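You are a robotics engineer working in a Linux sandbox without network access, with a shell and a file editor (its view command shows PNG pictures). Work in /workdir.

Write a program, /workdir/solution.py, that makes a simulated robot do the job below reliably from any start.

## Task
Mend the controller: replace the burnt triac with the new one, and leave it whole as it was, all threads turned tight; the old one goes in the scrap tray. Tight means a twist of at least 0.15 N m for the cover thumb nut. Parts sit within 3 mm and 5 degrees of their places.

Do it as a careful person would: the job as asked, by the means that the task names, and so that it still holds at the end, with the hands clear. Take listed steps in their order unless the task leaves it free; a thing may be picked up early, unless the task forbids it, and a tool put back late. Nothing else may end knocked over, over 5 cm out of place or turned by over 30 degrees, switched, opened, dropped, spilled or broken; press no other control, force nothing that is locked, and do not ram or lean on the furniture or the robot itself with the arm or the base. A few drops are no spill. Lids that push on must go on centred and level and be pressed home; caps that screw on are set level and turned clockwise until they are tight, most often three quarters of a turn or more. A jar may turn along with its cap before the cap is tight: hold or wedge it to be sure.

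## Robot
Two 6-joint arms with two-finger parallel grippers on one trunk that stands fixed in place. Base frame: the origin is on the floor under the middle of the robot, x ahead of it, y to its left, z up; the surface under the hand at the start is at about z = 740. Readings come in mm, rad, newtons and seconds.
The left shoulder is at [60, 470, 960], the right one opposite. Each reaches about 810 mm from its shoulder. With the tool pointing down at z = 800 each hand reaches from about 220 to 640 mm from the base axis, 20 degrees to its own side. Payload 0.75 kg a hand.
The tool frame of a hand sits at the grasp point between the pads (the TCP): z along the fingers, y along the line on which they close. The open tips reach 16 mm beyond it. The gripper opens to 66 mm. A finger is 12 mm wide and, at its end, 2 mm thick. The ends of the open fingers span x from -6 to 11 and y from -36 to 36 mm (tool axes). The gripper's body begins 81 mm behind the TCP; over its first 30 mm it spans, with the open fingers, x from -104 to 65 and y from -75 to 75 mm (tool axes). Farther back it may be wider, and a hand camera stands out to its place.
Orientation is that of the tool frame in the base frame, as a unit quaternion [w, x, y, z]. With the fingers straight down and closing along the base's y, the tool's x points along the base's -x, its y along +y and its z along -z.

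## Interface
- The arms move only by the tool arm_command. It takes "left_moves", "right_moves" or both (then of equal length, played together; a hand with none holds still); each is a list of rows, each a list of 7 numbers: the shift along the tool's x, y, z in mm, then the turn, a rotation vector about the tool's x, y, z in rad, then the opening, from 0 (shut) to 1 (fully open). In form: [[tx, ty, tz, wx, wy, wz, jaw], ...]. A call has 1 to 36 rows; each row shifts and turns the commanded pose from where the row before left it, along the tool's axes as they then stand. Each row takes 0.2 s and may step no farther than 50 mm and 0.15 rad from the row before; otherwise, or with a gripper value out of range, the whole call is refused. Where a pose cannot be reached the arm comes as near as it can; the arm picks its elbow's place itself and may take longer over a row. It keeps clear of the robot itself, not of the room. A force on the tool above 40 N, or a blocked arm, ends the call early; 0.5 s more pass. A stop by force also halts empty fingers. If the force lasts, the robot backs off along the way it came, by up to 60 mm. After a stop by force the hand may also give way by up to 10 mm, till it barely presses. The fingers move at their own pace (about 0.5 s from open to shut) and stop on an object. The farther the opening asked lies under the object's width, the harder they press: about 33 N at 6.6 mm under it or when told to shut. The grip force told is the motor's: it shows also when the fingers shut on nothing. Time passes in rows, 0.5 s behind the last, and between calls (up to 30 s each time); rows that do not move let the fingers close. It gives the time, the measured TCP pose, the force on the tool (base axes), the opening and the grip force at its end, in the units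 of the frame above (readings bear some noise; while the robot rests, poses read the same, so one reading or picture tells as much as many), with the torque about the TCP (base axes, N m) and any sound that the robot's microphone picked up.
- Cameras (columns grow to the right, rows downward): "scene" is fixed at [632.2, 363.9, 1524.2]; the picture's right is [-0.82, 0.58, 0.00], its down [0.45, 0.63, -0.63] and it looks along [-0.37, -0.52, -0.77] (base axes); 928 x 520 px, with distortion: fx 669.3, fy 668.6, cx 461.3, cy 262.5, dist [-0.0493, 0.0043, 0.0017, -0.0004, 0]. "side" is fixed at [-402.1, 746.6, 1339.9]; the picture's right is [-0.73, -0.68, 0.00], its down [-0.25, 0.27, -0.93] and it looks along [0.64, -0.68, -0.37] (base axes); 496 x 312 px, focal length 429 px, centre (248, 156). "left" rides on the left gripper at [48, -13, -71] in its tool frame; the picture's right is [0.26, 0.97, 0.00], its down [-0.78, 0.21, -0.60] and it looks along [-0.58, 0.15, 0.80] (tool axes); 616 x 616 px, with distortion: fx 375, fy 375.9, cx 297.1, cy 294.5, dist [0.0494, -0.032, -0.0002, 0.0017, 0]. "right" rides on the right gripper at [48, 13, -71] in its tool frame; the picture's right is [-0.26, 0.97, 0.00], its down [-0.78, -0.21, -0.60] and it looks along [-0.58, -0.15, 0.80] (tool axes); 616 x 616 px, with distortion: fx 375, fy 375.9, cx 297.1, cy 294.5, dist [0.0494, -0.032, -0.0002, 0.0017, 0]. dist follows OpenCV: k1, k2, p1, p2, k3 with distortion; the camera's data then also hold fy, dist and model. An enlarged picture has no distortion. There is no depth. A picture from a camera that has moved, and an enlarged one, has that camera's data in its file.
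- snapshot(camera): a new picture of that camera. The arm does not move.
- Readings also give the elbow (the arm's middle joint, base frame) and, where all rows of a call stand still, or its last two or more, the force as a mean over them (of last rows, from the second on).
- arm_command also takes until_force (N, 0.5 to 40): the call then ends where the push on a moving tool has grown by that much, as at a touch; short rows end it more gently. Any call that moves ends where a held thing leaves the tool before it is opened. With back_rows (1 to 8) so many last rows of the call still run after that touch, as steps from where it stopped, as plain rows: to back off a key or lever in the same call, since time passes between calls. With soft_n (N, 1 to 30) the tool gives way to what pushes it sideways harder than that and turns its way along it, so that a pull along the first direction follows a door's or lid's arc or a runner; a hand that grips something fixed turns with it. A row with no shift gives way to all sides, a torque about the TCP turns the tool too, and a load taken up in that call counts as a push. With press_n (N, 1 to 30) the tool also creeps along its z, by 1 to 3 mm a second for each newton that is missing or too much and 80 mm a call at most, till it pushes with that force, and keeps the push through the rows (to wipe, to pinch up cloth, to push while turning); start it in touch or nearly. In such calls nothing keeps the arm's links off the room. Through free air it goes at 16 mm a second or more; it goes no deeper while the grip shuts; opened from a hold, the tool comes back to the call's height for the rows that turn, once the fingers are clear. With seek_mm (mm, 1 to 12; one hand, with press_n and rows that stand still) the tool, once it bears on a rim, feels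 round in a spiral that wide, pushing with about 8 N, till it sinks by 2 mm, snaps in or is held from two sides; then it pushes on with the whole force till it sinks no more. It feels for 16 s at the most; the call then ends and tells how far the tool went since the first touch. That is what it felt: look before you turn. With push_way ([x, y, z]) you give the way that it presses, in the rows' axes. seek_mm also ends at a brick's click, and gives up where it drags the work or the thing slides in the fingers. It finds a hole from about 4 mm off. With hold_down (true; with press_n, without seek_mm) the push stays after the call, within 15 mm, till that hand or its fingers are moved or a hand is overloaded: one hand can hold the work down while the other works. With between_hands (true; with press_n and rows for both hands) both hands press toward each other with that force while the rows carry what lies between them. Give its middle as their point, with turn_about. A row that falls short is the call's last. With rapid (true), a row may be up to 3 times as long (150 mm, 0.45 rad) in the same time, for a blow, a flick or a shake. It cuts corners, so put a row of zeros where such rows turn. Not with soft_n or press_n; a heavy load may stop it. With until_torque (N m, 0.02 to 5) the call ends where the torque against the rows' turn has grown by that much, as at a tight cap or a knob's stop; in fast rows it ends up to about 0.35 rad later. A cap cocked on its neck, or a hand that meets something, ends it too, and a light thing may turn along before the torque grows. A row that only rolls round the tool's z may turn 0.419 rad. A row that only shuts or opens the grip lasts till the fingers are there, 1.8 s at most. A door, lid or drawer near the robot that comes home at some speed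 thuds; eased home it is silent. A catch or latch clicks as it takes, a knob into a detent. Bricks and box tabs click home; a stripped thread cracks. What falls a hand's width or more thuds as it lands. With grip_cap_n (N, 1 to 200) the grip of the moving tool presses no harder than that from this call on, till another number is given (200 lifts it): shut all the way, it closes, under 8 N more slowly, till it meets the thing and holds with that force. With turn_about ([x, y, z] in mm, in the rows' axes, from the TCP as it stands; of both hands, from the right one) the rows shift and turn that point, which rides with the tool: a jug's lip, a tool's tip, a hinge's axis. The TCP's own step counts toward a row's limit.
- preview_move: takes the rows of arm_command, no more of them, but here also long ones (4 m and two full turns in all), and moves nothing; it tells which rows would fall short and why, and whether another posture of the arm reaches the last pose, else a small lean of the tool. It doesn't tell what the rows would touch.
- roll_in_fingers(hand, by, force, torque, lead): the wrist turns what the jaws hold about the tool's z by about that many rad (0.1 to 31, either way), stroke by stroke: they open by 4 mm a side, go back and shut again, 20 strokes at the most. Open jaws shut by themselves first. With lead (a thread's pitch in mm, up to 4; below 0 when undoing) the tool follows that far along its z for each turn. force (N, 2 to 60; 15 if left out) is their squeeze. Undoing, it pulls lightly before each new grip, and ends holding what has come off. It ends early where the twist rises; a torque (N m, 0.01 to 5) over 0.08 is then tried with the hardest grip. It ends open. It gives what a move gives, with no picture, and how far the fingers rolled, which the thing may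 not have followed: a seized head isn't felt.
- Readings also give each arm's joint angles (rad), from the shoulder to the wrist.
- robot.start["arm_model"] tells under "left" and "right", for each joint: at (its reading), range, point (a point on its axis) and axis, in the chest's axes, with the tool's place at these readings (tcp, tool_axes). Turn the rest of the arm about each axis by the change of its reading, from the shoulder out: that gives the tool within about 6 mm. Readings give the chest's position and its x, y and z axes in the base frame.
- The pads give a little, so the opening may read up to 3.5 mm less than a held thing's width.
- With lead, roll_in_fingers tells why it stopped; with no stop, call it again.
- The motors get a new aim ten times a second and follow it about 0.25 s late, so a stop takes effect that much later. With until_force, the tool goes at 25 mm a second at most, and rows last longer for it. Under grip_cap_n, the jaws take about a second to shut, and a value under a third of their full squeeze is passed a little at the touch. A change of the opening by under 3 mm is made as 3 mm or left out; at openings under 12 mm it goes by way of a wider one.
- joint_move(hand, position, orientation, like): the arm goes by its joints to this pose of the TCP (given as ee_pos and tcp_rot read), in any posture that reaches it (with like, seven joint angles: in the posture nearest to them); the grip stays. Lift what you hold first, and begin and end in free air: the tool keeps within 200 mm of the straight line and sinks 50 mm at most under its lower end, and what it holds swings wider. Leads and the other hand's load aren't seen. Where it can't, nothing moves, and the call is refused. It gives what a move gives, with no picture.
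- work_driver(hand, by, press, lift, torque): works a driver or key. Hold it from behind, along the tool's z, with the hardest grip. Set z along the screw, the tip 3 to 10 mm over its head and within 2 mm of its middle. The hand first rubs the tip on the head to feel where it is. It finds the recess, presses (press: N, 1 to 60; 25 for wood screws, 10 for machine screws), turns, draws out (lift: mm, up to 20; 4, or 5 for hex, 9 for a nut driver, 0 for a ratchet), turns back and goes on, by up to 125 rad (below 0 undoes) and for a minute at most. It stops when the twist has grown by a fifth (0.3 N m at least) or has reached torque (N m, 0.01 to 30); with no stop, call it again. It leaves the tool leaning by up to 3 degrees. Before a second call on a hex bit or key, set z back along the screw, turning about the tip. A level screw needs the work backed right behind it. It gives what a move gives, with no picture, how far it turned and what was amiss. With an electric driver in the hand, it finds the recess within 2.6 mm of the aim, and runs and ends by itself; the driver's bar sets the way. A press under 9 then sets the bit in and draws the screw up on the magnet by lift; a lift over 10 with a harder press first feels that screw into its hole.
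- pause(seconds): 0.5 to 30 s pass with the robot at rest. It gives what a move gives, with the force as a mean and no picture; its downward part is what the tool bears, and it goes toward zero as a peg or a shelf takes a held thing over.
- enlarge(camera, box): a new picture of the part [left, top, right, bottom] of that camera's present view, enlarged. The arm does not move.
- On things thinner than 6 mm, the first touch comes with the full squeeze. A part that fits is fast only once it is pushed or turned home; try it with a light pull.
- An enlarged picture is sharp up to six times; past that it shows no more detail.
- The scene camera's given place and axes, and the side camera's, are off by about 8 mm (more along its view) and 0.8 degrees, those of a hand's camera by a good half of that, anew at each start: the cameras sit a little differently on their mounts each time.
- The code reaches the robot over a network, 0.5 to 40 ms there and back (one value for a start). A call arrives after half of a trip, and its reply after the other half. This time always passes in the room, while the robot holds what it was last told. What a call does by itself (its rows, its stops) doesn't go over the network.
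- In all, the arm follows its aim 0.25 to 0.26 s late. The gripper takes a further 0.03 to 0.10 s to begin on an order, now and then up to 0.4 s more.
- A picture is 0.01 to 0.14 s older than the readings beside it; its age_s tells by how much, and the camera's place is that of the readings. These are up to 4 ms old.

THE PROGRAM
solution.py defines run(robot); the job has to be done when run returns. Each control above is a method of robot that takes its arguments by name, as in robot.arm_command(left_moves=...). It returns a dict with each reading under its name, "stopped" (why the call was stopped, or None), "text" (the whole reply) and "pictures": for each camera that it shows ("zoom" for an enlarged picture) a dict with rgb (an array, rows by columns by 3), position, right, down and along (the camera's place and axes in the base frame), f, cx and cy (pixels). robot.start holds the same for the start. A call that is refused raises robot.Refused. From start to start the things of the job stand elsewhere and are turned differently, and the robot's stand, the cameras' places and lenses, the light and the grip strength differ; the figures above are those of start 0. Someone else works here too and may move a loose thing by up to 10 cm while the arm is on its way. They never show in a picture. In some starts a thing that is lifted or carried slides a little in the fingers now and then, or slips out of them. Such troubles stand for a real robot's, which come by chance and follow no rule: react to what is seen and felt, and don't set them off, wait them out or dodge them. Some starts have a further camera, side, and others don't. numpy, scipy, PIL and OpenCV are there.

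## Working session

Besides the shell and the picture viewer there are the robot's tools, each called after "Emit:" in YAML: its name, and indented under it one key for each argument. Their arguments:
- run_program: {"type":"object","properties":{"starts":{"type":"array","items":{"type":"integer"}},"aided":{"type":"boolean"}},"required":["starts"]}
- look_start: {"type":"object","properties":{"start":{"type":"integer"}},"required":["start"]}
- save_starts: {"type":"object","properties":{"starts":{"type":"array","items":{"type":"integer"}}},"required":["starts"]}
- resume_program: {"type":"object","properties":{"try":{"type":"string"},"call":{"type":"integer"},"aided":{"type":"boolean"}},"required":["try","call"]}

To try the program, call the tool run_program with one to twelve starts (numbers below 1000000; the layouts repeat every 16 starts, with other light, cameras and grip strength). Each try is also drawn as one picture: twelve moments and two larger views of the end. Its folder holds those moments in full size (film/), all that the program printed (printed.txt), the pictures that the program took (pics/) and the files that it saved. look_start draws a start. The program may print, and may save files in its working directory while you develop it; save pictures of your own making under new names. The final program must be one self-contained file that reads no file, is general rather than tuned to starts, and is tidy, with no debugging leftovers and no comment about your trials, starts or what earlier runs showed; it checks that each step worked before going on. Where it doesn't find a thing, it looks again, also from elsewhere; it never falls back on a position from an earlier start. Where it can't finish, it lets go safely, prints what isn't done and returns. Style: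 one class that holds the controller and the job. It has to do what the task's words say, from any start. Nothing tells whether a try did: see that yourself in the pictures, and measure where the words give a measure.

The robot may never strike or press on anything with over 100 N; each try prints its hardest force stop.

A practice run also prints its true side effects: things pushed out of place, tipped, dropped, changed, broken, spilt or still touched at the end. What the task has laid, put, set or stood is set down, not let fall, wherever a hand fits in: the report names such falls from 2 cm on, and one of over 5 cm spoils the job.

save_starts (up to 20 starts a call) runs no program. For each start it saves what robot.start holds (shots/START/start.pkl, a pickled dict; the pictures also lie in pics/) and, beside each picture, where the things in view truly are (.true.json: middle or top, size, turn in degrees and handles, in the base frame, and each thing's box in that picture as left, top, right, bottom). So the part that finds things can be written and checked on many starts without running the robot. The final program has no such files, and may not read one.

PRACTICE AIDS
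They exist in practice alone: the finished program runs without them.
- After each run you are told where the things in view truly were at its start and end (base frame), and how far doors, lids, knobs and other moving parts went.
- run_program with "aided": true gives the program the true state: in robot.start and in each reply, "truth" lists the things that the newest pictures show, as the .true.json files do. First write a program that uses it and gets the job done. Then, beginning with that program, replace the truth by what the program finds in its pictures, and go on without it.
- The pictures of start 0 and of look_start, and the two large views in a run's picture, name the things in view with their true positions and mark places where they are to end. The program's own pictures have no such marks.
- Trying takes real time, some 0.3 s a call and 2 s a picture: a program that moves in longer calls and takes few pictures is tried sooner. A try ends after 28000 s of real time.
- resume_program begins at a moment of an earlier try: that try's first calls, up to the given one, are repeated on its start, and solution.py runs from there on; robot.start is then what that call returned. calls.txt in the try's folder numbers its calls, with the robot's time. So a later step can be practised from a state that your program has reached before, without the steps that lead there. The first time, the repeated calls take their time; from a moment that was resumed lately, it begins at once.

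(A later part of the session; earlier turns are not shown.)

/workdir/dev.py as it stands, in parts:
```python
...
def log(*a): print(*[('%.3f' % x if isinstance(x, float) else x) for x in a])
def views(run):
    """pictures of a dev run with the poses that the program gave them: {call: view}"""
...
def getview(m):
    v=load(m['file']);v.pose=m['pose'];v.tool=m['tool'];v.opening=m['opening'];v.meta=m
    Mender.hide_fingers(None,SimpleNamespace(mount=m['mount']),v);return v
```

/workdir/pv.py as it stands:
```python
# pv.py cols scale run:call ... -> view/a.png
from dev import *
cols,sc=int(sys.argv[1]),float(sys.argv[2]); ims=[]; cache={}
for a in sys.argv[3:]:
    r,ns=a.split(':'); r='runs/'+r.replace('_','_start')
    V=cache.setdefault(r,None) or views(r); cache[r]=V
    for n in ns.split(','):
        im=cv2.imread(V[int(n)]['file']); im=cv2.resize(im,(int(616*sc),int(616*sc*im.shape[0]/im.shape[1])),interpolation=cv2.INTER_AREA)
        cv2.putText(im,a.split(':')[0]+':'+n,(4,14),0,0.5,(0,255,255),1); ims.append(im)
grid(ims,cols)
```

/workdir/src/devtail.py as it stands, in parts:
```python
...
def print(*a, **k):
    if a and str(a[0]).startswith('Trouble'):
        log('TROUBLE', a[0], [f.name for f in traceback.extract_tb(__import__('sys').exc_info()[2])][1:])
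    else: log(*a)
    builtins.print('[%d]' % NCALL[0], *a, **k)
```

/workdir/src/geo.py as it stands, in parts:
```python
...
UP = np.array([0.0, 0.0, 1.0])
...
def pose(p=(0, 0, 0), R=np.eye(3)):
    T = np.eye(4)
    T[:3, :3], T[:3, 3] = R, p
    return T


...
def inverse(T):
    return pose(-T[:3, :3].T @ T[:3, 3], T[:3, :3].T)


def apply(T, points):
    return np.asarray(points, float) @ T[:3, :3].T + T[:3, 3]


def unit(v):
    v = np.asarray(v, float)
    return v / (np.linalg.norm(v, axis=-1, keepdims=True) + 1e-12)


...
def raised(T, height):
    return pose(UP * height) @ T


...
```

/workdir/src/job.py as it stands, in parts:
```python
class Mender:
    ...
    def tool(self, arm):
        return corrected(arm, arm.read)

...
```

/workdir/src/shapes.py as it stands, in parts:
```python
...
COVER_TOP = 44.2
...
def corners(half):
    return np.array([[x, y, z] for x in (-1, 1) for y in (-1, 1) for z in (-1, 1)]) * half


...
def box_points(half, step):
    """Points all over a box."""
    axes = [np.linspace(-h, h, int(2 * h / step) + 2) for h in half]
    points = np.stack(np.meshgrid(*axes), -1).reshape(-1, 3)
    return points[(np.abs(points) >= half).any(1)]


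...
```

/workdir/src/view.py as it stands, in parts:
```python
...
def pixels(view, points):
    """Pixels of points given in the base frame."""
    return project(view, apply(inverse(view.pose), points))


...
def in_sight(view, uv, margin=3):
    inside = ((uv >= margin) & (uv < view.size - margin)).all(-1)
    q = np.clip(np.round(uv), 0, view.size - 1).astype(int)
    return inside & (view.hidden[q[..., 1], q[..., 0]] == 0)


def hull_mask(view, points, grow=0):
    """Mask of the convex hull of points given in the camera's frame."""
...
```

```bash
cd /workdir; sed -n 162,250p runs/033_start23/log.txt | cut -c1-330
```

```text
[396] ===== 10 screw the right nut on
[399] sight right nut 0.857 1.000 [ 1.03  0.46  1.14  0.07  0.03 -0.  ]
[404] gripped 22.600
[407] hold right nut 0.941 0.810 [-0.13  0.04  0.3   0.05 -0.51 -0.  ]
[408] controller 0.996 0.702 [ 0.28  0.08  0.39  0.23  0.06 -0.04]
[410] hold right nut 0.941 0.810 [ 0.02 -0.02  0.    0.05  0.15  0.  ]
[411] controller 0.959 0.681 [-0.1   0.08  0.49  0.25  0.04  0.05]
[412] lined up [-0.21  0.37 12.09 -0.19  0.1   0.17] [ 1.65  0.02 13.7 ]
[413] touch [0.17 1.6  6.08 0.21 0.1  0.1 ]
[414] touch [0.17 1.7  6.08 0.21 0.1  0.1 ]
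[415] touch [0.19 1.92 5.88 0.32 0.05 0.07]
[416] stroke 3.580 33.420 [-0.1   0.2   0.08] 22.600
[420] comes off 0.924 0.000 [-1.19  5.77  9.56]
[423] hold right nut 0.912 0.810 [ 0.22  0.08 -1.22  0.25  1.09 -0.02]
[424] controller 0.991 0.693 [-0.05  0.32  0.23  0.23  0.04  0.07]
[426] hold right nut 0.926 0.810 [ 0.23 -0.03 -0.22  0.25  0.5  -0.  ]
[427] controller 0.918 0.672 [-0.1  -0.28  0.02  0.26  0.08 -0.06]
[428] lined up [-0.03  0.05  9.52 -0.57 -0.3   0.34] [ 1.37  0.08 12.13]
[429] touch [ 0.18  0.08  5.94 -0.01 -0.16  0.02]
[430] stroke 3.599 33.401 [-0.05 -0.09  0.08] 22.200
[434] comes off -0.265 0.982 [-2.28  1.09  3.1 ]
[439] sight right nut 0.917 1.000 [-1.68 -0.67  0.98  0.01  0.14 -0.  ]
[444] stroke 5.694 27.707 [-0.11  0.    0.08] 22.600
[447] sight right nut 0.893 1.000 [ 0.25  0.5   1.27 -0.11  0.17 -0.  ]
[452] stroke 5.685 22.022 [-0.12  0.02  0.01] 22.600
[455] sight right nut 0.845 1.000 [ 0.31 -0.01  1.35 -0.05  0.16 -0.  ]
[461] stroke 5.683 16.339 [-0.07 -0.06  0.05] 22.600
[464] sight right nut 0.810 1.000 [-1.09  0.32  1.29 -0.04  0.16 -0.  ]
[470] stroke 5.690 10.649 [0.13 0.09 0.06] 22.600
[473] sight right nut 0.798 1.000 [ 0.5  -0.21  1.12 -0.03  0.19 -0.  ]
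[479] stroke 5.690 4.959 [ 0.12 -0.13  0.07] 22.600
[482] sight right nut 0.869 1.000 [-1.72  0.84  1.18 -0.02  0.22 -0.  ]
[489] !! stopped in row 35 (right hand): the torque grew by the amount asked; the co []
[489] stroke 5.510 0 [-0.18 -0.12 -0.21] 22.200
[501] sight right nut 0.917 1.000 [-0.59 -0.54  0.4  -0.07 -0.03 -0.  ]
[510] tighten 0.049 [0.   0.18 0.25 0.3 ]
[514] TRUTH [('cream cover', [386, -97, 790], -94, 0), ('triac', [388, -67, 772], -94, 0), ('cover thumb nu', [322, -297, 757], -92, 0), ('cover thumb nu', [380, -163, 801], -71, 0), ('black controll', [324, -207, 760], -91, 0), ('burnt triac', [478, 116, 766], -92, 0), ('controller hou', [385, -97, 781], -94, 0), ('green projec
[514] CHECKPOINT s11 t 637.200
[514] ===== 11 screw the left nut on
[516] sight left nut 0.810 1.000 [ 0.01  0.21  1.67  0.1   0.02 -0.  ]
[520] gripped 22.600
[523] hold left nut 0.913 0.821 [ 0.82  0.    0.41  0.11 -0.2  -0.  ]
[524] controller 1.000 0.410 [ 3.65  1.2  -0.5   0.05 -0.2  -1.92]
[526] hold left nut 0.913 0.821 [-0.01 -0.01  0.01  0.09 -0.04  0.  ]
[527] controller 1.000 0.322 [-0.   -0.11 -0.27  0.06 -0.29  0.04]
[530] settled 3 [-0.41 -0.65 -0.99  1.19 -1.35  2.3 ]
[530] lined up [ 0.41  0.65 11.99 -0.07  0.08 -0.13] [ 1.16  0.01 14.32]
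[531] touch [ 0.47 -0.07  6.4   0.01 -0.11 -0.21]
[532] stroke 3.375 33.625 [-0.15  0.18  0.04] 22.600
[536] comes off 0.332 0.257 [-0.2   1.32  9.34]
[539] hold left nut 0.926 0.810 [ 1.16 -0.05  2.12 -0.14 -5.57  0.  ]
[540] controller 0.634 0.365 [-0.61  0.91  6.97  0.31 -0.4   1.29]
[542] hold left nut 0.881 0.798 [-0.38  0.07  0.37 -0.02 -4.35 -0.01]
[543] controller 0.743 0.368 [-0.06  2.15 -0.1   0.26  0.07 -0.79]
[547] settled 3 [-0.27  1.33  0.45  0.5   0.66 -1.23]
[547] lined up [ 0.27 -1.33 10.55 -0.03 -0.04  0.07] [ 2.09  0.01 15.66]
[547] TROUBLE Trouble: the left nut sits askew in the fingers. ['<lambda>', 'screw_on', 'start_nut']
[551] !! stopped in row 8 (right hand): the force on the tool passed its limit at 50 []
[551] TROUBLE Trouble: the left nut has slipped out of the fingers. ['recover', 'free_hands', 'park', 'seems_free', 'carry', 'travel', 'move', 'play', 'lose_hold']
[560]   spot knob [ 318.97 -202.22  757.96] 33.280 37.419 0.863 1.000
[561]   spot knob [ 690.61 -164.46  746.96] 26.649 69.117 0.275 1.000
[561] found knob [ 318.69 -202.28  758.8 ] [-0.  0. -0.]
[565]   spot left nut [ 378.22 -183.09  754.96] 16.137 23.582 0.310 1.000
[568]   spot left nut [ 383.06 -182.96  754.96] 14.532 27.864 0.250 1.000
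[569]   spot left nut [ 501.44 -147.89  754.96] 8.247 31.824 0.226 1.000
[574]   spot left nut [ 380.25 -174.22  754.96] 14.120 27.710 0.202 1.000
[577]   spot left nut [ 389.48 -109.73  806.05] 15.627 24.767 0.781 0.869
[582]   spot left nut [ 378.17 -112.73  806.05] 21.292 27.160 0.857 1.000
[583]   spot left nut [382.7  -30.64 806.05] 12.805 16.139 0.238 1.000
[583] found left nut [ 380.27 -113.17  802.25] [0. 0. 0.]
[585] sight left nut 0.810 1.000 [ 2.19 -0.71 -1.98 -0.01  0.12  0.  ]
[590] gripped 22.200
[593] free? 89 36
[595] free? 54 2
[596] !! stopped in row 2 (right hand): the force on the tool passed its limit at 44 []
[596] TROUBLE Trouble: the right hand was stopped: stopped in row 2 (right hand): the force on the tool passed its limit at 44 N (the readings are from after the stop); the commanded pose is now the measured one. ['recover', 'retrieve', 'shift', 'park', 'put_down', 'carry', 'travel', 'move']
[601] !! stopped in row 2 (right hand): the force on the tool passed its limit at 48 []
[601] TROUBLE Trouble: the right hand was stopped: stopped in row 2 (right hand): the force on the tool passed its limit at 48 N (the readings are from after the stop); the commanded pose is now the measured one. ['recover', 'free_hands', 'park', 'seems_free', 'carry', 'travel', 'move']
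[606] !! stopped in row 2 (right hand): the force on the tool passed its limit at 47 []
[606] TROUBLE Trouble: the right hand was stopped: stopped in row 2 (right hand): the force on the tool passed its limit at 47 N (the readings are from after the stop); the commanded pose is now the measured one. ['recover', 'free_hands', 'park', 'seems_free', 'carry', 'travel', 'move']
[611] !! stopped in row 2 (right hand): the force on the tool passed its limit at 48 []
[611] TROUBLE Trouble: the right hand was stopped: stopped in row 2 (right hand): the force on the tool passed its limit at 48 N (the readings are from after the stop); the commanded pose is now the measured one. ['recover', 'free_hands', 'park', 'seems_free', 'carry', 'travel', 'move']
[612] TRUTH [('cream cover', [390, -241, 790], -92, 0), ('triac', [390, -212, 772], -92, 0), ('cover thumb nu', [529, 73, 752], 100, 90), ('cover thumb nu', [387, -308, 801], -73, 0), ('black controll', [324, -207, 760], -91, 0), ('burnt triac', [478, 117, 766], -92, 0), ('controller hou', [389, -242, 781], -92, 0), ('green proj
[612] NOT DONE screw the left nut on
```

```bash
cd /workdir; python3 - <<'E'
from dev import *
V=views('runs/033_start23'); print([k for k in V if k>510])
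E
sed -n 515,600p runs/033_start23/calls.txt | cut -c1-200
```

```text
[516, 523, 524, 526, 527, 533, 536, 539, 540, 542, 543, 559, 560, 561, 564, 565, 567, 568, 569, 571, 573, 574, 576, 577, 579, 581, 582, 583, 585, 593, 595]
515 639.6 s arm_command
516 639.6 s enlarge
517 640.3 s arm_command
518 641.2 s arm_command
519 642.2 s arm_command
520 643.1 s arm_command
521 644.0 s arm_command
522 646.9 s arm_command
523 646.9 s enlarge
524 646.9 s snapshot
525 648.1 s arm_command
526 648.1 s enlarge
527 648.2 s snapshot
528 649.2 s arm_command
529 650.1 s arm_command
530 651.0 s arm_command
531 652.4 s arm_command
532 654.8 s arm_command
533 654.8 s snapshot
534 656.1 s arm_command
535 657.2 s arm_command
536 657.2 s snapshot
537 658.2 s arm_command
538 664.4 s arm_command
539 664.4 s enlarge
540 664.5 s snapshot
541 665.3 s arm_command
542 665.3 s enlarge
543 665.4 s snapshot
544 666.2 s arm_command
545 667.1 s arm_command
546 668.0 s arm_command
547 668.9 s arm_command
548 669.9 s arm_command
549 671.2 s arm_command
550 671.9 s arm_command
551 674.4 s arm_command
552 675.3 s arm_command
553 676.2 s arm_command
554 677.6 s arm_command
555 678.3 s joint_move
556 679.0 s arm_command
557 682.2 s arm_command
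558 683.3 s arm_command
559 683.4 s snapshot
560 683.4 s enlarge
561 683.4 s enlarge
562 684.6 s arm_command
563 685.8 s arm_command
564 685.8 s snapshot
565 685.8 s enlarge
566 687.1 s arm_command
567 687.1 s snapshot
568 687.1 s enlarge
569 687.2 s enlarge
570 688.4 s arm_command
571 688.4 s snapshot
572 690.2 s arm_command
573 690.2 s snapshot
574 690.2 s enlarge
575 691.8 s arm_command
576 691.9 s snapshot
577 691.9 s enlarge
578 693.3 s arm_command
579 693.3 s snapshot
580 695.3 s arm_command
581 695.3 s snapshot
582 695.3 s enlarge
583 695.4 s enlarge
584 696.9 s arm_command
585 696.9 s enlarge
586 697.7 s arm_command
587 698.6 s arm_command
588 699.5 s arm_command
589 700.6 s arm_command
590 701.5 s arm_command
591 702.5 s arm_command
592 704.7 s arm_command
593 704.7 s snapshot
594 705.7 s arm_command
595 705.7 s snapshot
596 706.9 s arm_command
597 707.9 s arm_command
598 709.2 s arm_command
599 709.9 s joint_move
600 710.7 s arm_command
```

```bash
cd /workdir; python3 pv.py 3 0.85 033_23:533,536,540,417,420,434; grep -h "comes off" runs/033_*/log.txt | awk '{print $4,$5,$6,$7,$8,$9}' | sort -n | column -c 200
```

```text
bash: column: command not found
```

View /workdir/view/a.png

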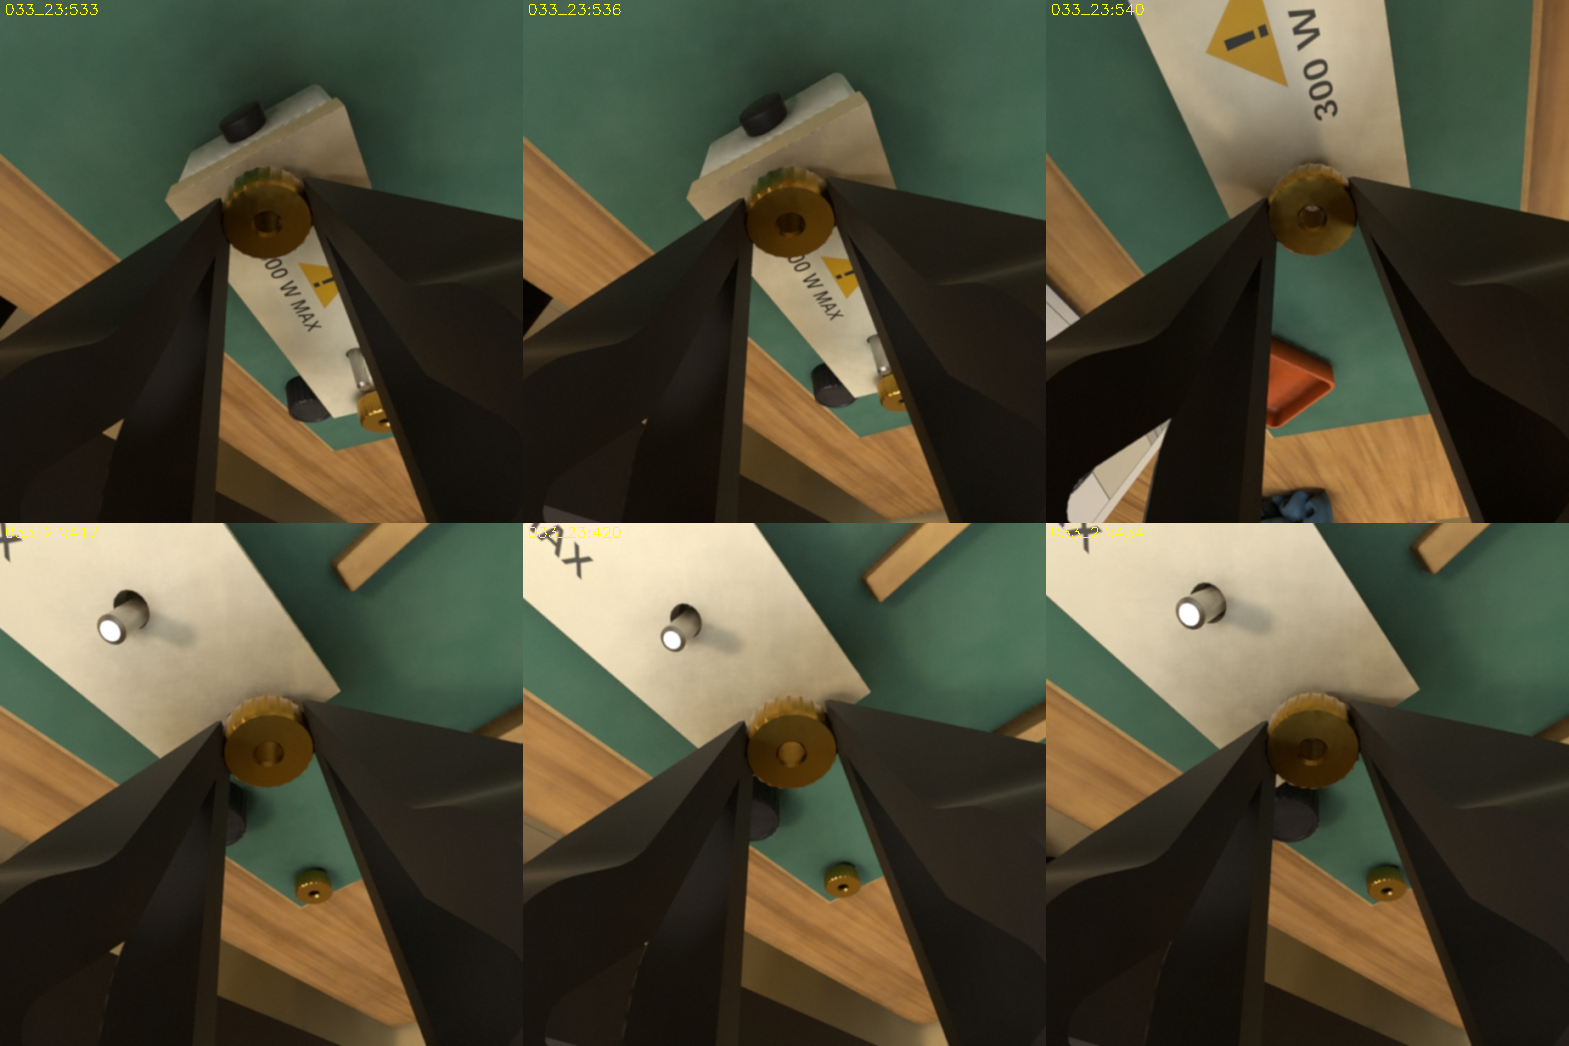

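```bash
cd /workdir; for d in runs/033_*; do echo -n "$d: "; grep "comes off\|===== [45] \|===== 1[01] " $d/log.txt | awk '{ if ($2=="=====") printf " |%s| ", $3; else printf "%s(%.2f %.2f dz%s) ", $1,$4,$5,$NF}'; echo; done
```

```text
runs/033_start1:  |4| [158](0.88 0.42 dz7.43])  |5| [227](0.43 0.07 dz7.05])  |10| [422](-0.18 0.96 dz3.28])  |11| [526](0.14 0.46 dz5.35]) 
runs/033_start10:  |4| [157](0.45 0.37 dz7.93])  |5| [231](0.42 -0.11 dz6.77])  |10| [450](-0.00 0.93 dz1.76])  |11| [554](0.33 0.66 dz3.72]) 
runs/033_start14:  |4| [163](0.76 -0.23 dz8.31])  |5| [239](0.36 -0.21 dz8.85])  |10| [429](0.12 0.79 dz3.34])  |11| [530](0.32 -0.08 dz7.88]) [545](-0.05 0.48 dz3.81]) 
runs/033_start15:  |4| [158](0.79 -0.12 dz8.28])  |5| [270](0.62 -0.21 dz9.75])  |10| [446](-0.29 0.94 dz5.38])  |11| [547](0.59 0.67 dz]) 
runs/033_start16:  |4| [158](0.60 -0.20 dz8.91])  |5| [232](0.30 -0.13 dz12.51])  |10| [423](-0.06 0.95 dz4.01])  |11| [528](0.43 0.56 dz4.94]) 
runs/033_start18:  |4| [158](0.78 0.46 dz9.22])  |5| [233](0.45 -0.13 dz7.89])  |10| [411](-0.00 0.71 dz3.12])  |11| [517](0.07 0.83 dz1.92]) 
runs/033_start19:  |4| [154](0.48 -0.15 dz8.45])  |5| [230](0.52 -0.07 dz7.76])  |10| [417](-0.04 0.97 dz3.63])  |11| [523](0.13 0.75 dz1.78]) 
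runs/033_start21: 
runs/033_start23:  |4| [159](0.63 -0.17 dz10.12])  |5| [236](0.24 -0.21 dz7.64])  |10| [420](0.92 0.00 dz9.56]) [434](-0.27 0.98 dz])  |11| [536](0.33 0.26 dz9.34]) 
runs/033_start28:  |4| [159](0.86 0.18 dz7.57])  |5| [231](0.75 0.21 dz9.62])  |10| [392](-0.28 0.94 dz4.71])  |11| [499](0.27 0.73 dz3.65]) 
runs/033_start4:  |4| [161](0.78 -0.10 dz8.51])  |5| [238](0.43 -0.25 dz8.25])  |10| [416](-0.12 0.89 dz1.95])  |11| [517](0.09 0.82 dz1.31]) 
runs/033_start6:  |4| [158](0.55 -0.04 dz8.97])  |5| [229](0.66 -0.15 dz8.56])  |10| [441](-0.15 0.96 dz1.81])  |11| [540](0.14 0.72 dz3.27]) 
```

```bash
cd /workdir; cat > a31.py <<'E'
from dev import *
import re
def detail(view):
    grey = view.log.mean(2)
    return cv2.GaussianBlur(grey, (0, 0), 2) - cv2.GaussianBlur(grey, (0, 0), 6)
def like(first, second, points, options):
    uv = pixels(first, points); seen = in_sight(first, uv); points=points[seen]
    a = detail(first)[tuple(np.round(uv[seen]).astype(int).T[::-1])]; D=detail(second); best=-1
    for o in options:
        for s in np.mgrid[-1:2,-1:2,-1:2].reshape(3,-1).T*[.8,.8,1]:
            uv = pixels(second, o[seen]+s); k=in_sight(second, uv)
            best=max(best, unit(a[k]) @ unit(D[tuple(np.round(uv[k]).astype(int).T[::-1])]))
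    return best
for run in sorted(glob.glob('runs/03[23]_*')):
    L=[l for l in open(run+'/log.txt') if 'comes off' in l or '=====' in l]
    if not any('comes off' in l for l in L): continue
    V=views(run); out=[]
    for l in L:
        if '=====' in l: step=int(l.split()[2]); continue
        n=int(l[1:l.index(']')])
        if n not in V: continue
        n0=max(k for k in V if k<n)
        b,a=getview(V[n0]),getview(V[n]); box=V[n0]['box']; y=-66 if step in(4,10) else 66
        seat=box@pose([0,y,COVER_TOP+6.5]); motion=a.tool@inverse(b.tool)
        local=box_points(np.array([36,22,0]),1)[::2]-6.5*UP
        pts=apply(seat,local)
        body = apply(inverse(b.pose) @ raised(seat,6), corners(np.array([14,14,8.5])))
        b.hidden=a.hidden=cv2.dilate(b.hidden+hull_mask(b,body),np.ones((13,13)))
        t=time.time()
        moved_=apply(motion,pts)-pts
        share=1+local[:,1:2]*np.sign(y)/144
        out.append('%d:%.2f/%.2f (%s)'%(step,like(b,a,pts,[pts]),like(b,a,pts,[pts+moved_,pts+moved_*share]),'/'.join(x[:5] for x in l.split()[3:5])))
    print(run[5:],' '.join(out),'%.2f'%(time.time()-t))
E
python3 a31.py
```

```text
032_start0 4:0.90/0.55 (2540/0.152) 5:0.91/0.65 (2788/0.063) 0.09
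032_start10 4:0.89/0.81 (2478/0.242) 4:0.83/0.28 (2530/0.137) 0.08
032_start11 4:0.93/0.05 (2516/0.079) 5:0.97/0.81 (2638/0.107) 0.08
032_start12 4:0.97/0.88 (2588/0.212) 5:0.95/0.74 (2822/0.106) 0.09
032_start13 4:0.90/0.46 (2622/0.194) 5:0.89/0.77 (2652/0.147) 0.09
032_start2 4:0.92/0.73 (2590/0.091) 5:0.93/0.36 (2860/0.071) 0.08
032_start3 4:0.91/0.85 (2444/0.194) 4:0.94/0.94 (2450/0.064) 5:0.92/0.62 (2646/0.113) 0.08
032_start4 4:0.96/0.61 (2508/0.049) 5:0.93/0.78 (2666/0.131) 0.06
032_start5 4:0.97/0.87 (2450/0.070) 5:0.93/0.82 (2722/0.083) 0.06
032_start7 4:0.96/0.64 (2522/0.135) 5:0.96/0.78 (2732/0.156) 0.09
032_start8 4:0.94/0.89 (2518/0.059) 5:0.97/0.83 (2904/0.073) 0.08
032_start9 4:0.95/0.75 (2500/0.072) 5:0.94/0.86 (2716/0.077) 0.08
033_start1 4:0.90/0.44 (0.883/0.424) 5:0.82/0.32 (0.431/0.070) 10:0.03/0.97 (-0.18/0.964) 11:0.60/0.85 (0.135/0.460) 0.09
033_start10 4:0.74/0.52 (0.446/0.372) 5:0.78/0.08 (0.417/-0.11) 10:0.04/0.96 (-0.00/0.933) 11:0.83/0.94 (0.334/0.661) 0.08
033_start14 4:0.91/-0.03 (0.763/-0.23) 5:0.83/-0.01 (0.357/-0.20) 10:0.15/0.83 (0.123/0.790) 11:0.77/0.08 (0.323/-0.08) 11:0.16/0.85 (-0.05/0.480) 0.08
033_start15 4:0.91/0.35 (0.792/-0.12) 5:0.89/-0.06 (0.617/-0.21) 10:0.12/0.96 (-0.28/0.940) 11:0.80/0.92 (0.591/0.665) 0.08
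033_start16 4:0.81/-0.03 (0.598/-0.20) 5:0.81/0.26 (0.299/-0.12) 10:0.02/0.96 (-0.05/0.955) 11:0.81/0.87 (0.431/0.564) 0.08
033_start18 4:0.78/0.50 (0.778/0.460) 5:0.87/-0.11 (0.448/-0.13) 10:0.06/0.87 (-0.00/0.715) 11:0.16/0.91 (0.066/0.831) 0.09
033_start19 4:0.78/0.32 (0.476/-0.14) 5:0.90/0.55 (0.520/-0.07) 10:-0.01/0.97 (-0.03/0.970) 11:0.22/0.82 (0.134/0.751) 0.08
033_start23 4:0.73/0.23 (0.630/-0.17) 5:0.84/-0.07 (0.241/-0.20) 10:0.94/0.74 (0.924/0.000) 10:-0.09/0.98 (-0.26/0.982) 11:0.52/0.67 (0.332/0.257) 0.08
033_start28 4:0.86/0.46 (0.857/0.177) 5:0.96/0.56 (0.748/0.206) 10:-0.13/0.97 (-0.28/0.938) 11:0.81/0.95 (0.268/0.734) 0.08
033_start4 4:0.85/0.31 (0.780/-0.10) 5:0.77/-0.09 (0.430/-0.24) 10:-0.01/0.97 (-0.12/0.888) 11:0.18/0.94 (0.090/0.823) 0.08
033_start6 4:0.71/0.09 (0.553/-0.03) 5:0.85/-0.07 (0.655/-0.14) 10:-0.06/0.96 (-0.15/0.957) 11:0.17/0.84 (0.144/0.724) 0.06
```

```bash
cd /workdir; for s in 4 15 6 18; do echo "######## $s"; grep -B6 -A5 "TROUBLE" runs/033_start$s/log.txt | grep -v TRUTH | cut -c1-220; done
```

```text
######## 4
[597] CHECKPOINT s12 t 780.800
[597] ===== 12 push the knob on
[599] sight knob 0.827 1.000 [-0.15  0.34 -0.36  0.16  0.17  0.  ]
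[606] gripped 31.900
[609] hold knob 0.891 0.800 [-0.11 -0.05 -0.28 -0.01  0.1   0.  ]
[610] controller 0.301 0.746 [7.19 0.42 1.66 0.22 0.11 3.88]
[610] TROUBLE Trouble: the controller is not where it was. ['put_knob_on', 'line_up', 'see_controller']
[615] free? 82 0
[617] hold knob 0.828 0.800 [ 0.03  0.01 -0.04  0.   -0.03 -0.  ]
[620] put knob [ 1.48 -0.01 -0.01  0.12 -0.24  0.  ]
[626] controller? 0.957 0.969 [ 385.58 -102.4   750.46] 0.088
[626] controller? 0.756 0.969 [ 385.61 -102.4   750.45] -3.054
######## 15
[188] stroke -5.688 11.374 [ 0.01 -0.1  -0.03] 22.400
[191] sight left nut 0.786 1.000 [ 2.4   1.76  0.56 -0.12  0.1  -0.  ]
[196] stroke -5.680 17.054 [ 0.1   0.01 -0.09] 22.400
[199] sight left nut 0.845 1.000 [ 3.52  1.6   0.76 -0.07  0.1  -0.  ]
[202] settled 3 [ -1.5   -1.46  -2.39   6.45 -11.19  -1.26]
[205] stroke -5.690 22.744 [ 0.15  0.02 -0.09] 20.500
[205] TROUBLE Trouble: the left nut is not between the fingers. ['<lambda>', 'unscrew', 'stroke', 'feel_nut']
[213]   spot left nut [399.36 -18.93 799.25] 23.838 25.269 0.857 1.000
[213] found left nut [396.41 -19.42 804.73] [ 0. -0.  0.]
[216] controller 0.147 0.508 [-9.43  3.94 -0.13  0.02 -0.2  -4.05]
[216] TROUBLE Trouble: the controller is not where it was. ['<lambda>', 'unscrew', 'reach_nut', 'hover_over', 'see_controller']
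[223] controller? 0.756 0.914 [388.7  -84.01 749.88] 2.984
[223] controller? 0.966 0.914 [388.67 -84.08 749.82] -0.158
[226]   spot knob [ 322.04 -204.8   758.59] 32.777 37.234 0.875 1.000
[227]   spot knob [ 369.78 -159.78  758.59] 13.660 60.278 0.250 1.000
[228]   spot knob [ 734.03 -267.31  747.59] 29.332 70.025 0.325 1.000
######## 6
[399] hold right nut 0.932 0.869 [-3.03 -0.07 -0.29  0.01  0.53  0.01]
[400] controller 0.982 0.684 [ 0.21  0.15 -0.9  -0.39  0.06 -0.09]
[402] hold right nut 0.946 0.881 [-0.08 -0.01  0.09  0.01 -0.13  0.  ]
[403] controller 0.935 0.663 [-0.53 -0.62 -0.92 -0.32 -0.04  0.05]
[406] settled 3 [-1.19 -0.18 -0.03  2.2  -7.14 -3.1 ]
[406] lined up [ 1.19  0.18 11.03 -0.13  0.41  0.18] [-2.57 -0.07 12.54]
[406] TROUBLE Trouble: the right nut sits askew in the fingers. ['<lambda>', 'screw_on', 'start_nut']
[411] free? 91 0
[413] hold right nut 0.932 0.881 [-0.08  0.    0.07 -0.   -0.07 -0.  ]
[415] put right nut [-1.69 -1.74 -0.67 -0.17  0.09  0.04]
[421] sight right nut 0.869 1.000 [-0.3  -0.75 -0.97 -0.13  0.06  0.  ]
[426] gripped 22.900
######## 18
[623] ===== 13 put the controller back
[627] controller 0.781 0.824 [-0.35  0.48 -0.46  0.46 -0.13  0.07]
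[632] gripped 57.900
[633] carried [-14.86  10.44   9.61  -0.45   0.96   1.37]
[638] controller 0.762 0.948 [ -0.85 -12.85   0.46   0.47  -0.22  -0.98]
[638] slid [-15.89  -2.25  -0.48   0.     0.     0.55] [429.16 -49.36 750.8 ]
[638] TROUBLE Trouble: the controller has not come along. ['finish', 'slide']
[645] controller 0.783 0.822 [ 0.47  0.25 -0.13  0.47 -0.11 -0.07]
[653] gripped 57.900
[654] carried [-1.42 -4.43  0.68 -0.97  0.55  0.08]
[659] controller 0.807 0.821 [-0.82  0.43  0.6   0.42 -0.17  0.04]
[659] slid [-1.33 -4.56 -0.01  0.    0.    0.09] [443.73 -51.67 751.26]
```

```bash
cd /workdir; for d in runs/033_*; do echo "$d: $(grep -c settled $d/log.txt)"; grep settled $d/log.txt | tr -d '[]' | awk '{d=sqrt($4*$4+$5*$5); if (d>1.3) printf "  %s:%s(%.1f,%.1f,%.1f)", $1,$3,$4,$5,$6}'; echo; done
```

```text
runs/033_start1: 4
  353:3(1.7,0.0,-0.3)  628:3(1.4,0.9,-0.7)
runs/033_start10: 4
  475:3(-0.4,-1.5,-0.4)  546:3(0.9,1.6,-0.4)
runs/033_start14: 5
  141:3(-1.2,-0.9,-1.8)  570:3(-0.6,1.3,1.0)
runs/033_start15: 12
  122:3(0.1,1.3,0.7)  202:3(-1.5,-1.5,-2.4)  256:3(1.3,0.1,-0.9)  454:3(0.6,1.8,1.3)  571:3(-1.4,-2.0,-2.9)  621:3(1.1,1.7,3.2)
runs/033_start16: 4
  192:3(-1.5,0.3,-1.1)  251:3(-1.5,-0.1,-1.5)  555:3(-1.6,0.4,-1.1)  615:3(-2.0,3.7,-0.3)
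runs/033_start18: 4
  194:3(-0.9,-2.2,-1.3)  203:3(1.2,0.7,1.5)  547:3(-1.5,-2.6,-1.5)
runs/033_start19: 5
  121:3(-0.2,-1.4,-0.3)  175:3(-1.1,-1.9,-2.0)  452:3(0.9,-1.0,-0.2)  547:3(1.0,1.0,1.6)
runs/033_start21: 0

runs/033_start23: 6
  136:3(-1.2,-0.6,-0.5)  195:3(0.0,-1.5,-0.6)  204:3(-0.9,-1.4,-0.9)  222:3(-0.9,-1.0,0.1)  547:3(-0.3,1.3,0.5)
runs/033_start28: 7
  293:1(2.0,1.3,1.1)  414:3(-1.2,-0.5,-1.2)  507:3(-0.6,-1.6,-1.0)  550:3(-1.4,-2.4,-1.5)
runs/033_start4: 9
  145:3(1.0,-1.2,-0.6)  181:3(-1.5,-2.1,-0.8)  340:3(0.6,-1.2,0.3)  442:3(1.3,0.2,-0.5)  484:3(-1.3,-0.7,-0.2)  542:3(1.1,1.7,-0.4)
runs/033_start6: 5
  587:3(0.3,1.3,1.5)
```

```bash
cd /workdir; for d in runs/033_*; do echo "$d"; grep "sight .* nut\|tighten\|===== \(4\|5\|10\|11\) " $d/log.txt | tr -d '[]' | awk '{ if ($2=="=====") printf "\n   %s:", $3; else if ($2=="tighten") printf " T%s", $NF; else printf " (%.1f,%.1f,%.1f)", $7,$8,$9}'; echo; done
```

```text
runs/033_start1

   4: (1.0,1.2,0.6) (0.1,0.2,0.7) (-0.3,0.1,0.8) (0.0,-0.1,0.5) (-0.1,-0.3,0.7) (0.7,0.4,0.6) (-0.1,-0.4,0.5)
   5: (0.7,1.4,0.5) (-1.3,-0.2,0.6) (-1.0,-0.3,0.7) (-3.3,-0.2,0.6) (-1.4,-0.4,0.6) (0.5,-0.0,0.6) (-1.9,0.6,0.6)
   10: (-0.2,-0.5,1.1) (0.4,-1.9,0.7) (-0.8,-0.1,0.9) (-0.1,-0.1,1.0) (-0.1,-0.1,0.8) (-0.0,-0.3,0.7) (-1.6,-0.1,0.9) (-2.3,0.3,0.4) T0.32
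   11: (-0.1,-0.7,1.1) (-1.0,2.1,1.0) (-0.7,-0.2,0.8) (0.1,0.1,0.8) (0.1,-0.2,0.9) (-2.1,-0.2,0.8) (-3.7,0.4,0.8) (-4.0,-1.9,0.6) T0.3
runs/033_start10

   4: (0.6,0.8,0.4) (-2.3,-0.2,0.4) (-0.4,-0.1,0.3) (0.1,0.5,0.4) (0.1,-0.2,0.3) (-0.1,0.1,0.3) (0.6,0.1,0.3)
   5: (1.2,-2.1,-0.5) (-0.3,0.0,-0.5) (-2.0,0.3,-0.4) (-0.2,-0.3,-0.3) (0.2,-0.1,-0.5) (-2.2,-0.1,-0.4) (-0.5,0.2,-0.5)
   10: (-0.9,-2.2,-0.1) (2.5,-2.2,-0.9) (-0.2,-1.7,0.5) (-0.7,-0.8,0.4) (0.4,-0.3,0.6) (-0.5,0.9,0.4) (-1.4,-0.9,0.3) (-0.5,0.1,0.4) (-2.6,-0.9,0.1) T0.3
   11: (-0.3,-1.4,-0.4) (-0.3,-0.3,0.9) (0.6,-0.3,0.9) (0.8,-0.4,0.8) (1.0,0.1,0.9) (-0.1,0.1,0.9) (0.2,-1.3,0.7) (-0.0,-0.5,1.0) T0.3
runs/033_start14

   4: (0.1,0.2,0.7) (-0.3,-0.6,0.9) (-1.3,-0.2,0.7) (0.7,0.1,0.8) (0.3,-0.2,0.8) (2.2,-0.3,0.8) (0.1,0.0,0.6)
   5: (-0.2,-1.0,0.8) (0.2,0.0,0.7) (-0.1,0.1,0.8) (0.8,0.5,0.7) (-0.4,0.9,0.6) (0.2,0.1,0.7) (-0.6,0.1,0.8)
   10: (-0.3,0.2,0.9) (-2.8,-1.0,1.1) (0.0,-0.9,1.1) (-0.3,0.1,1.1) (-0.2,0.0,1.1) (-3.0,0.3,1.0) (-1.8,0.4,1.1) (-2.0,0.0,0.5) T0.35
   11: (0.1,0.1,1.2) (-3.6,-0.3,1.6) (-0.8,-0.5,1.4) (-0.4,-0.0,1.6) (-1.1,-1.0,1.5) (-0.3,0.6,1.6) (-0.6,-0.8,1.6) (-1.7,-1.0,1.3) T0.27
runs/033_start15

   4: (0.2,1.0,0.7) (-0.5,0.1,0.9) (-0.2,-0.3,0.7) (0.0,0.0,0.8) (0.9,0.2,0.8) (0.2,-0.0,0.8) (0.6,-0.4,0.9)
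   5: (0.4,0.1,0.5) (-0.0,3.0,0.4) (2.4,1.8,0.6) (3.5,1.6,0.8) (-1.1,0.7,1.4) (-2.8,3.3,1.3) (0.2,-0.4,1.0)
   10: (-0.2,-1.9,-1.2) (-2.4,0.9,1.0) (0.9,-2.7,0.9) (-0.3,0.3,1.1) (0.3,0.2,0.8) (-1.9,0.6,1.2) (-1.0,0.8,0.9) (-2.6,-1.1,0.8) T0.34
   11: (0.0,-0.4,1.5) (-3.0,2.3,1.2) (-1.9,-0.1,1.4) (-0.7,-0.0,1.1) (-0.7,1.9,1.5) (-2.0,0.7,1.2) (-1.2,-0.4,1.4) (0.5,0.0,1.3) (-1.4,-1.9,0.8) T0.21 (-0.7,1.3,0.9) (-1.2,-1.6,0.8) T0.33
runs/033_start16

   4: (0.4,-1.1,0.1) (-0.8,0.6,0.9) (1.5,-0.1,0.8) (0.9,-0.4,0.6) (-0.2,0.1,0.9) (2.0,-0.3,0.7) (2.1,-0.1,0.9)
   5: (1.4,-1.4,0.7) (0.0,0.1,1.1) (-0.0,0.9,0.9) (0.5,-0.2,0.9) (-3.4,1.4,0.8) (-0.0,0.0,1.0) (-1.2,-0.1,0.8)
   10: (-0.8,-0.6,1.1) (0.7,-3.3,0.5) (0.0,-0.8,0.8) (0.4,-1.4,0.8) (0.0,-0.9,0.7) (-0.3,-1.0,0.7) (1.1,-0.9,0.9) (-2.2,0.5,0.1) T0.29
   11: (-0.9,-0.5,0.9) (-0.5,1.2,1.7) (-0.2,-0.4,1.5) (-0.1,-0.8,1.7) (1.1,-0.9,1.6) (0.3,-0.2,1.4) (-1.1,-0.2,1.5) (-1.8,0.4,0.9) T0.32
runs/033_start18

   4: (-0.5,-0.2,0.0) (-0.3,0.1,0.3) (-0.2,-0.1,0.3) (-0.5,-0.1,0.2) (-0.3,-0.2,0.2) (-1.2,-0.5,0.2) (-0.3,-0.0,0.4)
   5: (-0.8,-0.7,0.7) (-2.0,-0.3,0.4) (-4.0,-0.3,0.7) (-0.3,0.1,0.5) (-5.3,-0.8,0.5) (-3.3,-0.3,0.5) (-2.2,-0.4,0.5)
   10: (0.2,0.7,0.7) (-3.6,-2.8,0.4) (-1.0,0.0,0.6) (0.1,0.1,0.3) (-0.4,-0.1,0.4) (0.3,-0.0,0.3) (-0.8,0.3,0.5) (-2.1,-0.5,0.4) T0.33
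   11: (-0.1,0.3,0.9) (-2.3,-1.3,1.0) (1.0,0.1,0.8) (1.1,0.3,0.9) (1.4,0.6,0.7) (-4.2,1.8,0.6) (-0.1,-0.1,0.7) (-0.6,-0.7,0.8) T0.29
runs/033_start19

   4: (1.2,0.0,-0.1) (-0.3,-0.1,0.1) (-1.1,-0.3,-0.0) (-1.1,0.2,-0.1) (-0.3,0.0,-0.0) (-1.9,-0.3,-0.1) (-0.6,-0.1,-0.1)
   5: (0.7,-3.4,-0.1) (0.5,0.4,-0.1) (1.6,1.3,-0.2) (-0.1,-0.7,0.1) (-1.1,-0.5,0.1) (-0.9,0.2,0.0) (0.0,0.2,0.3)
   10: (-1.6,0.0,-0.4) (-3.0,-2.5,0.5) (-0.0,-1.1,0.5) (-0.1,-0.3,0.5) (0.5,-0.6,0.5) (-0.3,0.1,0.5) (-2.2,0.1,0.5) (-1.7,0.0,0.2) T0.38
   11: (-0.8,0.1,-0.0) (-2.2,-0.8,1.0) (-1.7,-0.4,0.8) (-0.4,-0.1,0.8) (-1.1,-0.2,0.9) (-0.1,-0.2,0.9) (-0.0,0.0,0.7) (-1.5,-0.1,0.6) T0.32
runs/033_start21

runs/033_start23

   4: (-0.5,0.2,0.5) (-0.4,0.4,0.3) (-0.6,-0.6,0.6) (-1.8,0.0,0.4) (-0.2,0.0,0.7) (-0.1,-0.0,0.5) (-0.6,-0.3,0.8)
   5: (-0.7,-0.3,0.5) (-0.6,-0.1,0.4) (-0.0,0.2,0.5) (1.0,0.5,0.5) (1.6,-0.5,0.4) (-1.4,0.3,0.5) (-0.1,0.2,0.5)
   10: (1.0,0.5,1.1) (-1.7,-0.7,1.0) (0.2,0.5,1.3) (0.3,-0.0,1.4) (-1.1,0.3,1.3) (0.5,-0.2,1.1) (-1.7,0.8,1.2) (-0.6,-0.5,0.4) T0.3
   11: (0.0,0.2,1.7) (2.2,-0.7,-2.0)
runs/033_start28

   4: (0.8,0.5,-0.0) (-2.0,-0.1,0.3) (0.0,-0.3,0.4) (0.7,0.1,0.1) (0.1,-0.1,0.3) (0.5,0.2,0.1) (-0.2,-0.1,0.2)
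   5: (0.5,0.0,0.6) (-0.4,0.1,0.5) (-1.0,-0.1,0.6) (-0.1,-0.1,0.5) (0.1,0.3,0.8) (0.2,0.0,0.7) (-0.2,-0.1,0.6)
   10: (-0.3,0.2,0.9) (1.7,-2.9,0.8) (0.7,-0.5,0.7) (-1.7,0.1,0.8) (-1.7,-0.2,0.8) (-0.5,-0.2,0.7) (-0.1,-0.3,0.5) (-1.4,-0.2,0.5) T0.34
   11: (0.2,-0.0,1.1) (0.9,0.4,1.2) (-0.7,-0.1,1.0) (1.7,0.2,1.2) (-0.3,0.2,1.1) (1.2,0.3,1.1) (0.5,-0.2,1.1) (0.3,1.4,1.3) (-0.7,-0.1,0.8) T0.29
runs/033_start4

   4: (-0.9,0.5,0.4) (-2.1,0.2,0.3) (-0.2,-0.1,0.5) (-0.8,0.1,0.5) (-0.1,0.0,0.3) (-1.2,-0.0,0.3) (-1.0,0.1,0.4)
   5: (-0.8,0.3,0.1) (0.1,0.6,0.5) (-0.7,0.1,0.4) (-0.8,-0.4,0.4) (-2.5,-0.1,0.5) (0.4,0.2,0.4) (-0.0,-0.2,0.6)
   10: (0.3,0.6,1.2) (-2.0,-0.4,0.7) (-1.6,0.5,0.8) (-1.0,0.1,0.7) (0.0,-0.1,0.5) (0.6,-0.3,0.7) (0.0,0.2,0.7) (-1.6,-0.6,0.6) T0.29
   11: (0.1,-0.0,1.2) (-6.2,1.0,0.7) (0.5,-0.2,0.5) (-0.7,0.3,0.5) (-3.4,-0.2,0.5) (-0.9,-0.4,0.4) (-0.8,-0.3,0.5) (-0.7,-1.1,0.5) T0.28
runs/033_start6

   4: (-0.0,1.9,0.2) (-0.2,-0.0,0.2) (-1.4,-0.3,0.4) (-0.2,-0.2,0.3) (-0.1,0.2,0.2) (0.2,0.1,0.2) (-0.2,-0.3,0.5)
   5: (0.2,-1.4,-0.2) (-0.0,0.7,-0.3) (-0.4,-0.2,-0.3) (-0.1,0.0,-0.2) (0.0,-0.1,-0.2) (0.8,0.6,-0.2) (0.9,0.2,-0.1)
   10: (-0.4,-3.6,-0.7) (-0.3,-0.8,-1.0) (-1.1,1.4,0.7) (0.0,-0.7,0.6) (-1.5,0.2,0.5) (0.4,0.4,0.6) (-0.5,0.7,0.6) (1.1,-0.8,0.7) (-0.9,-0.3,0.5) T0.37
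   11: (-1.0,-2.4,-1.1) (-3.6,2.0,0.9) (-1.0,0.3,0.9) (0.3,0.1,1.1) (1.0,0.5,0.9) (-1.8,-0.2,1.0) (-2.2,-0.1,0.9) (-4.7,-1.6,1.0) T0.33
```

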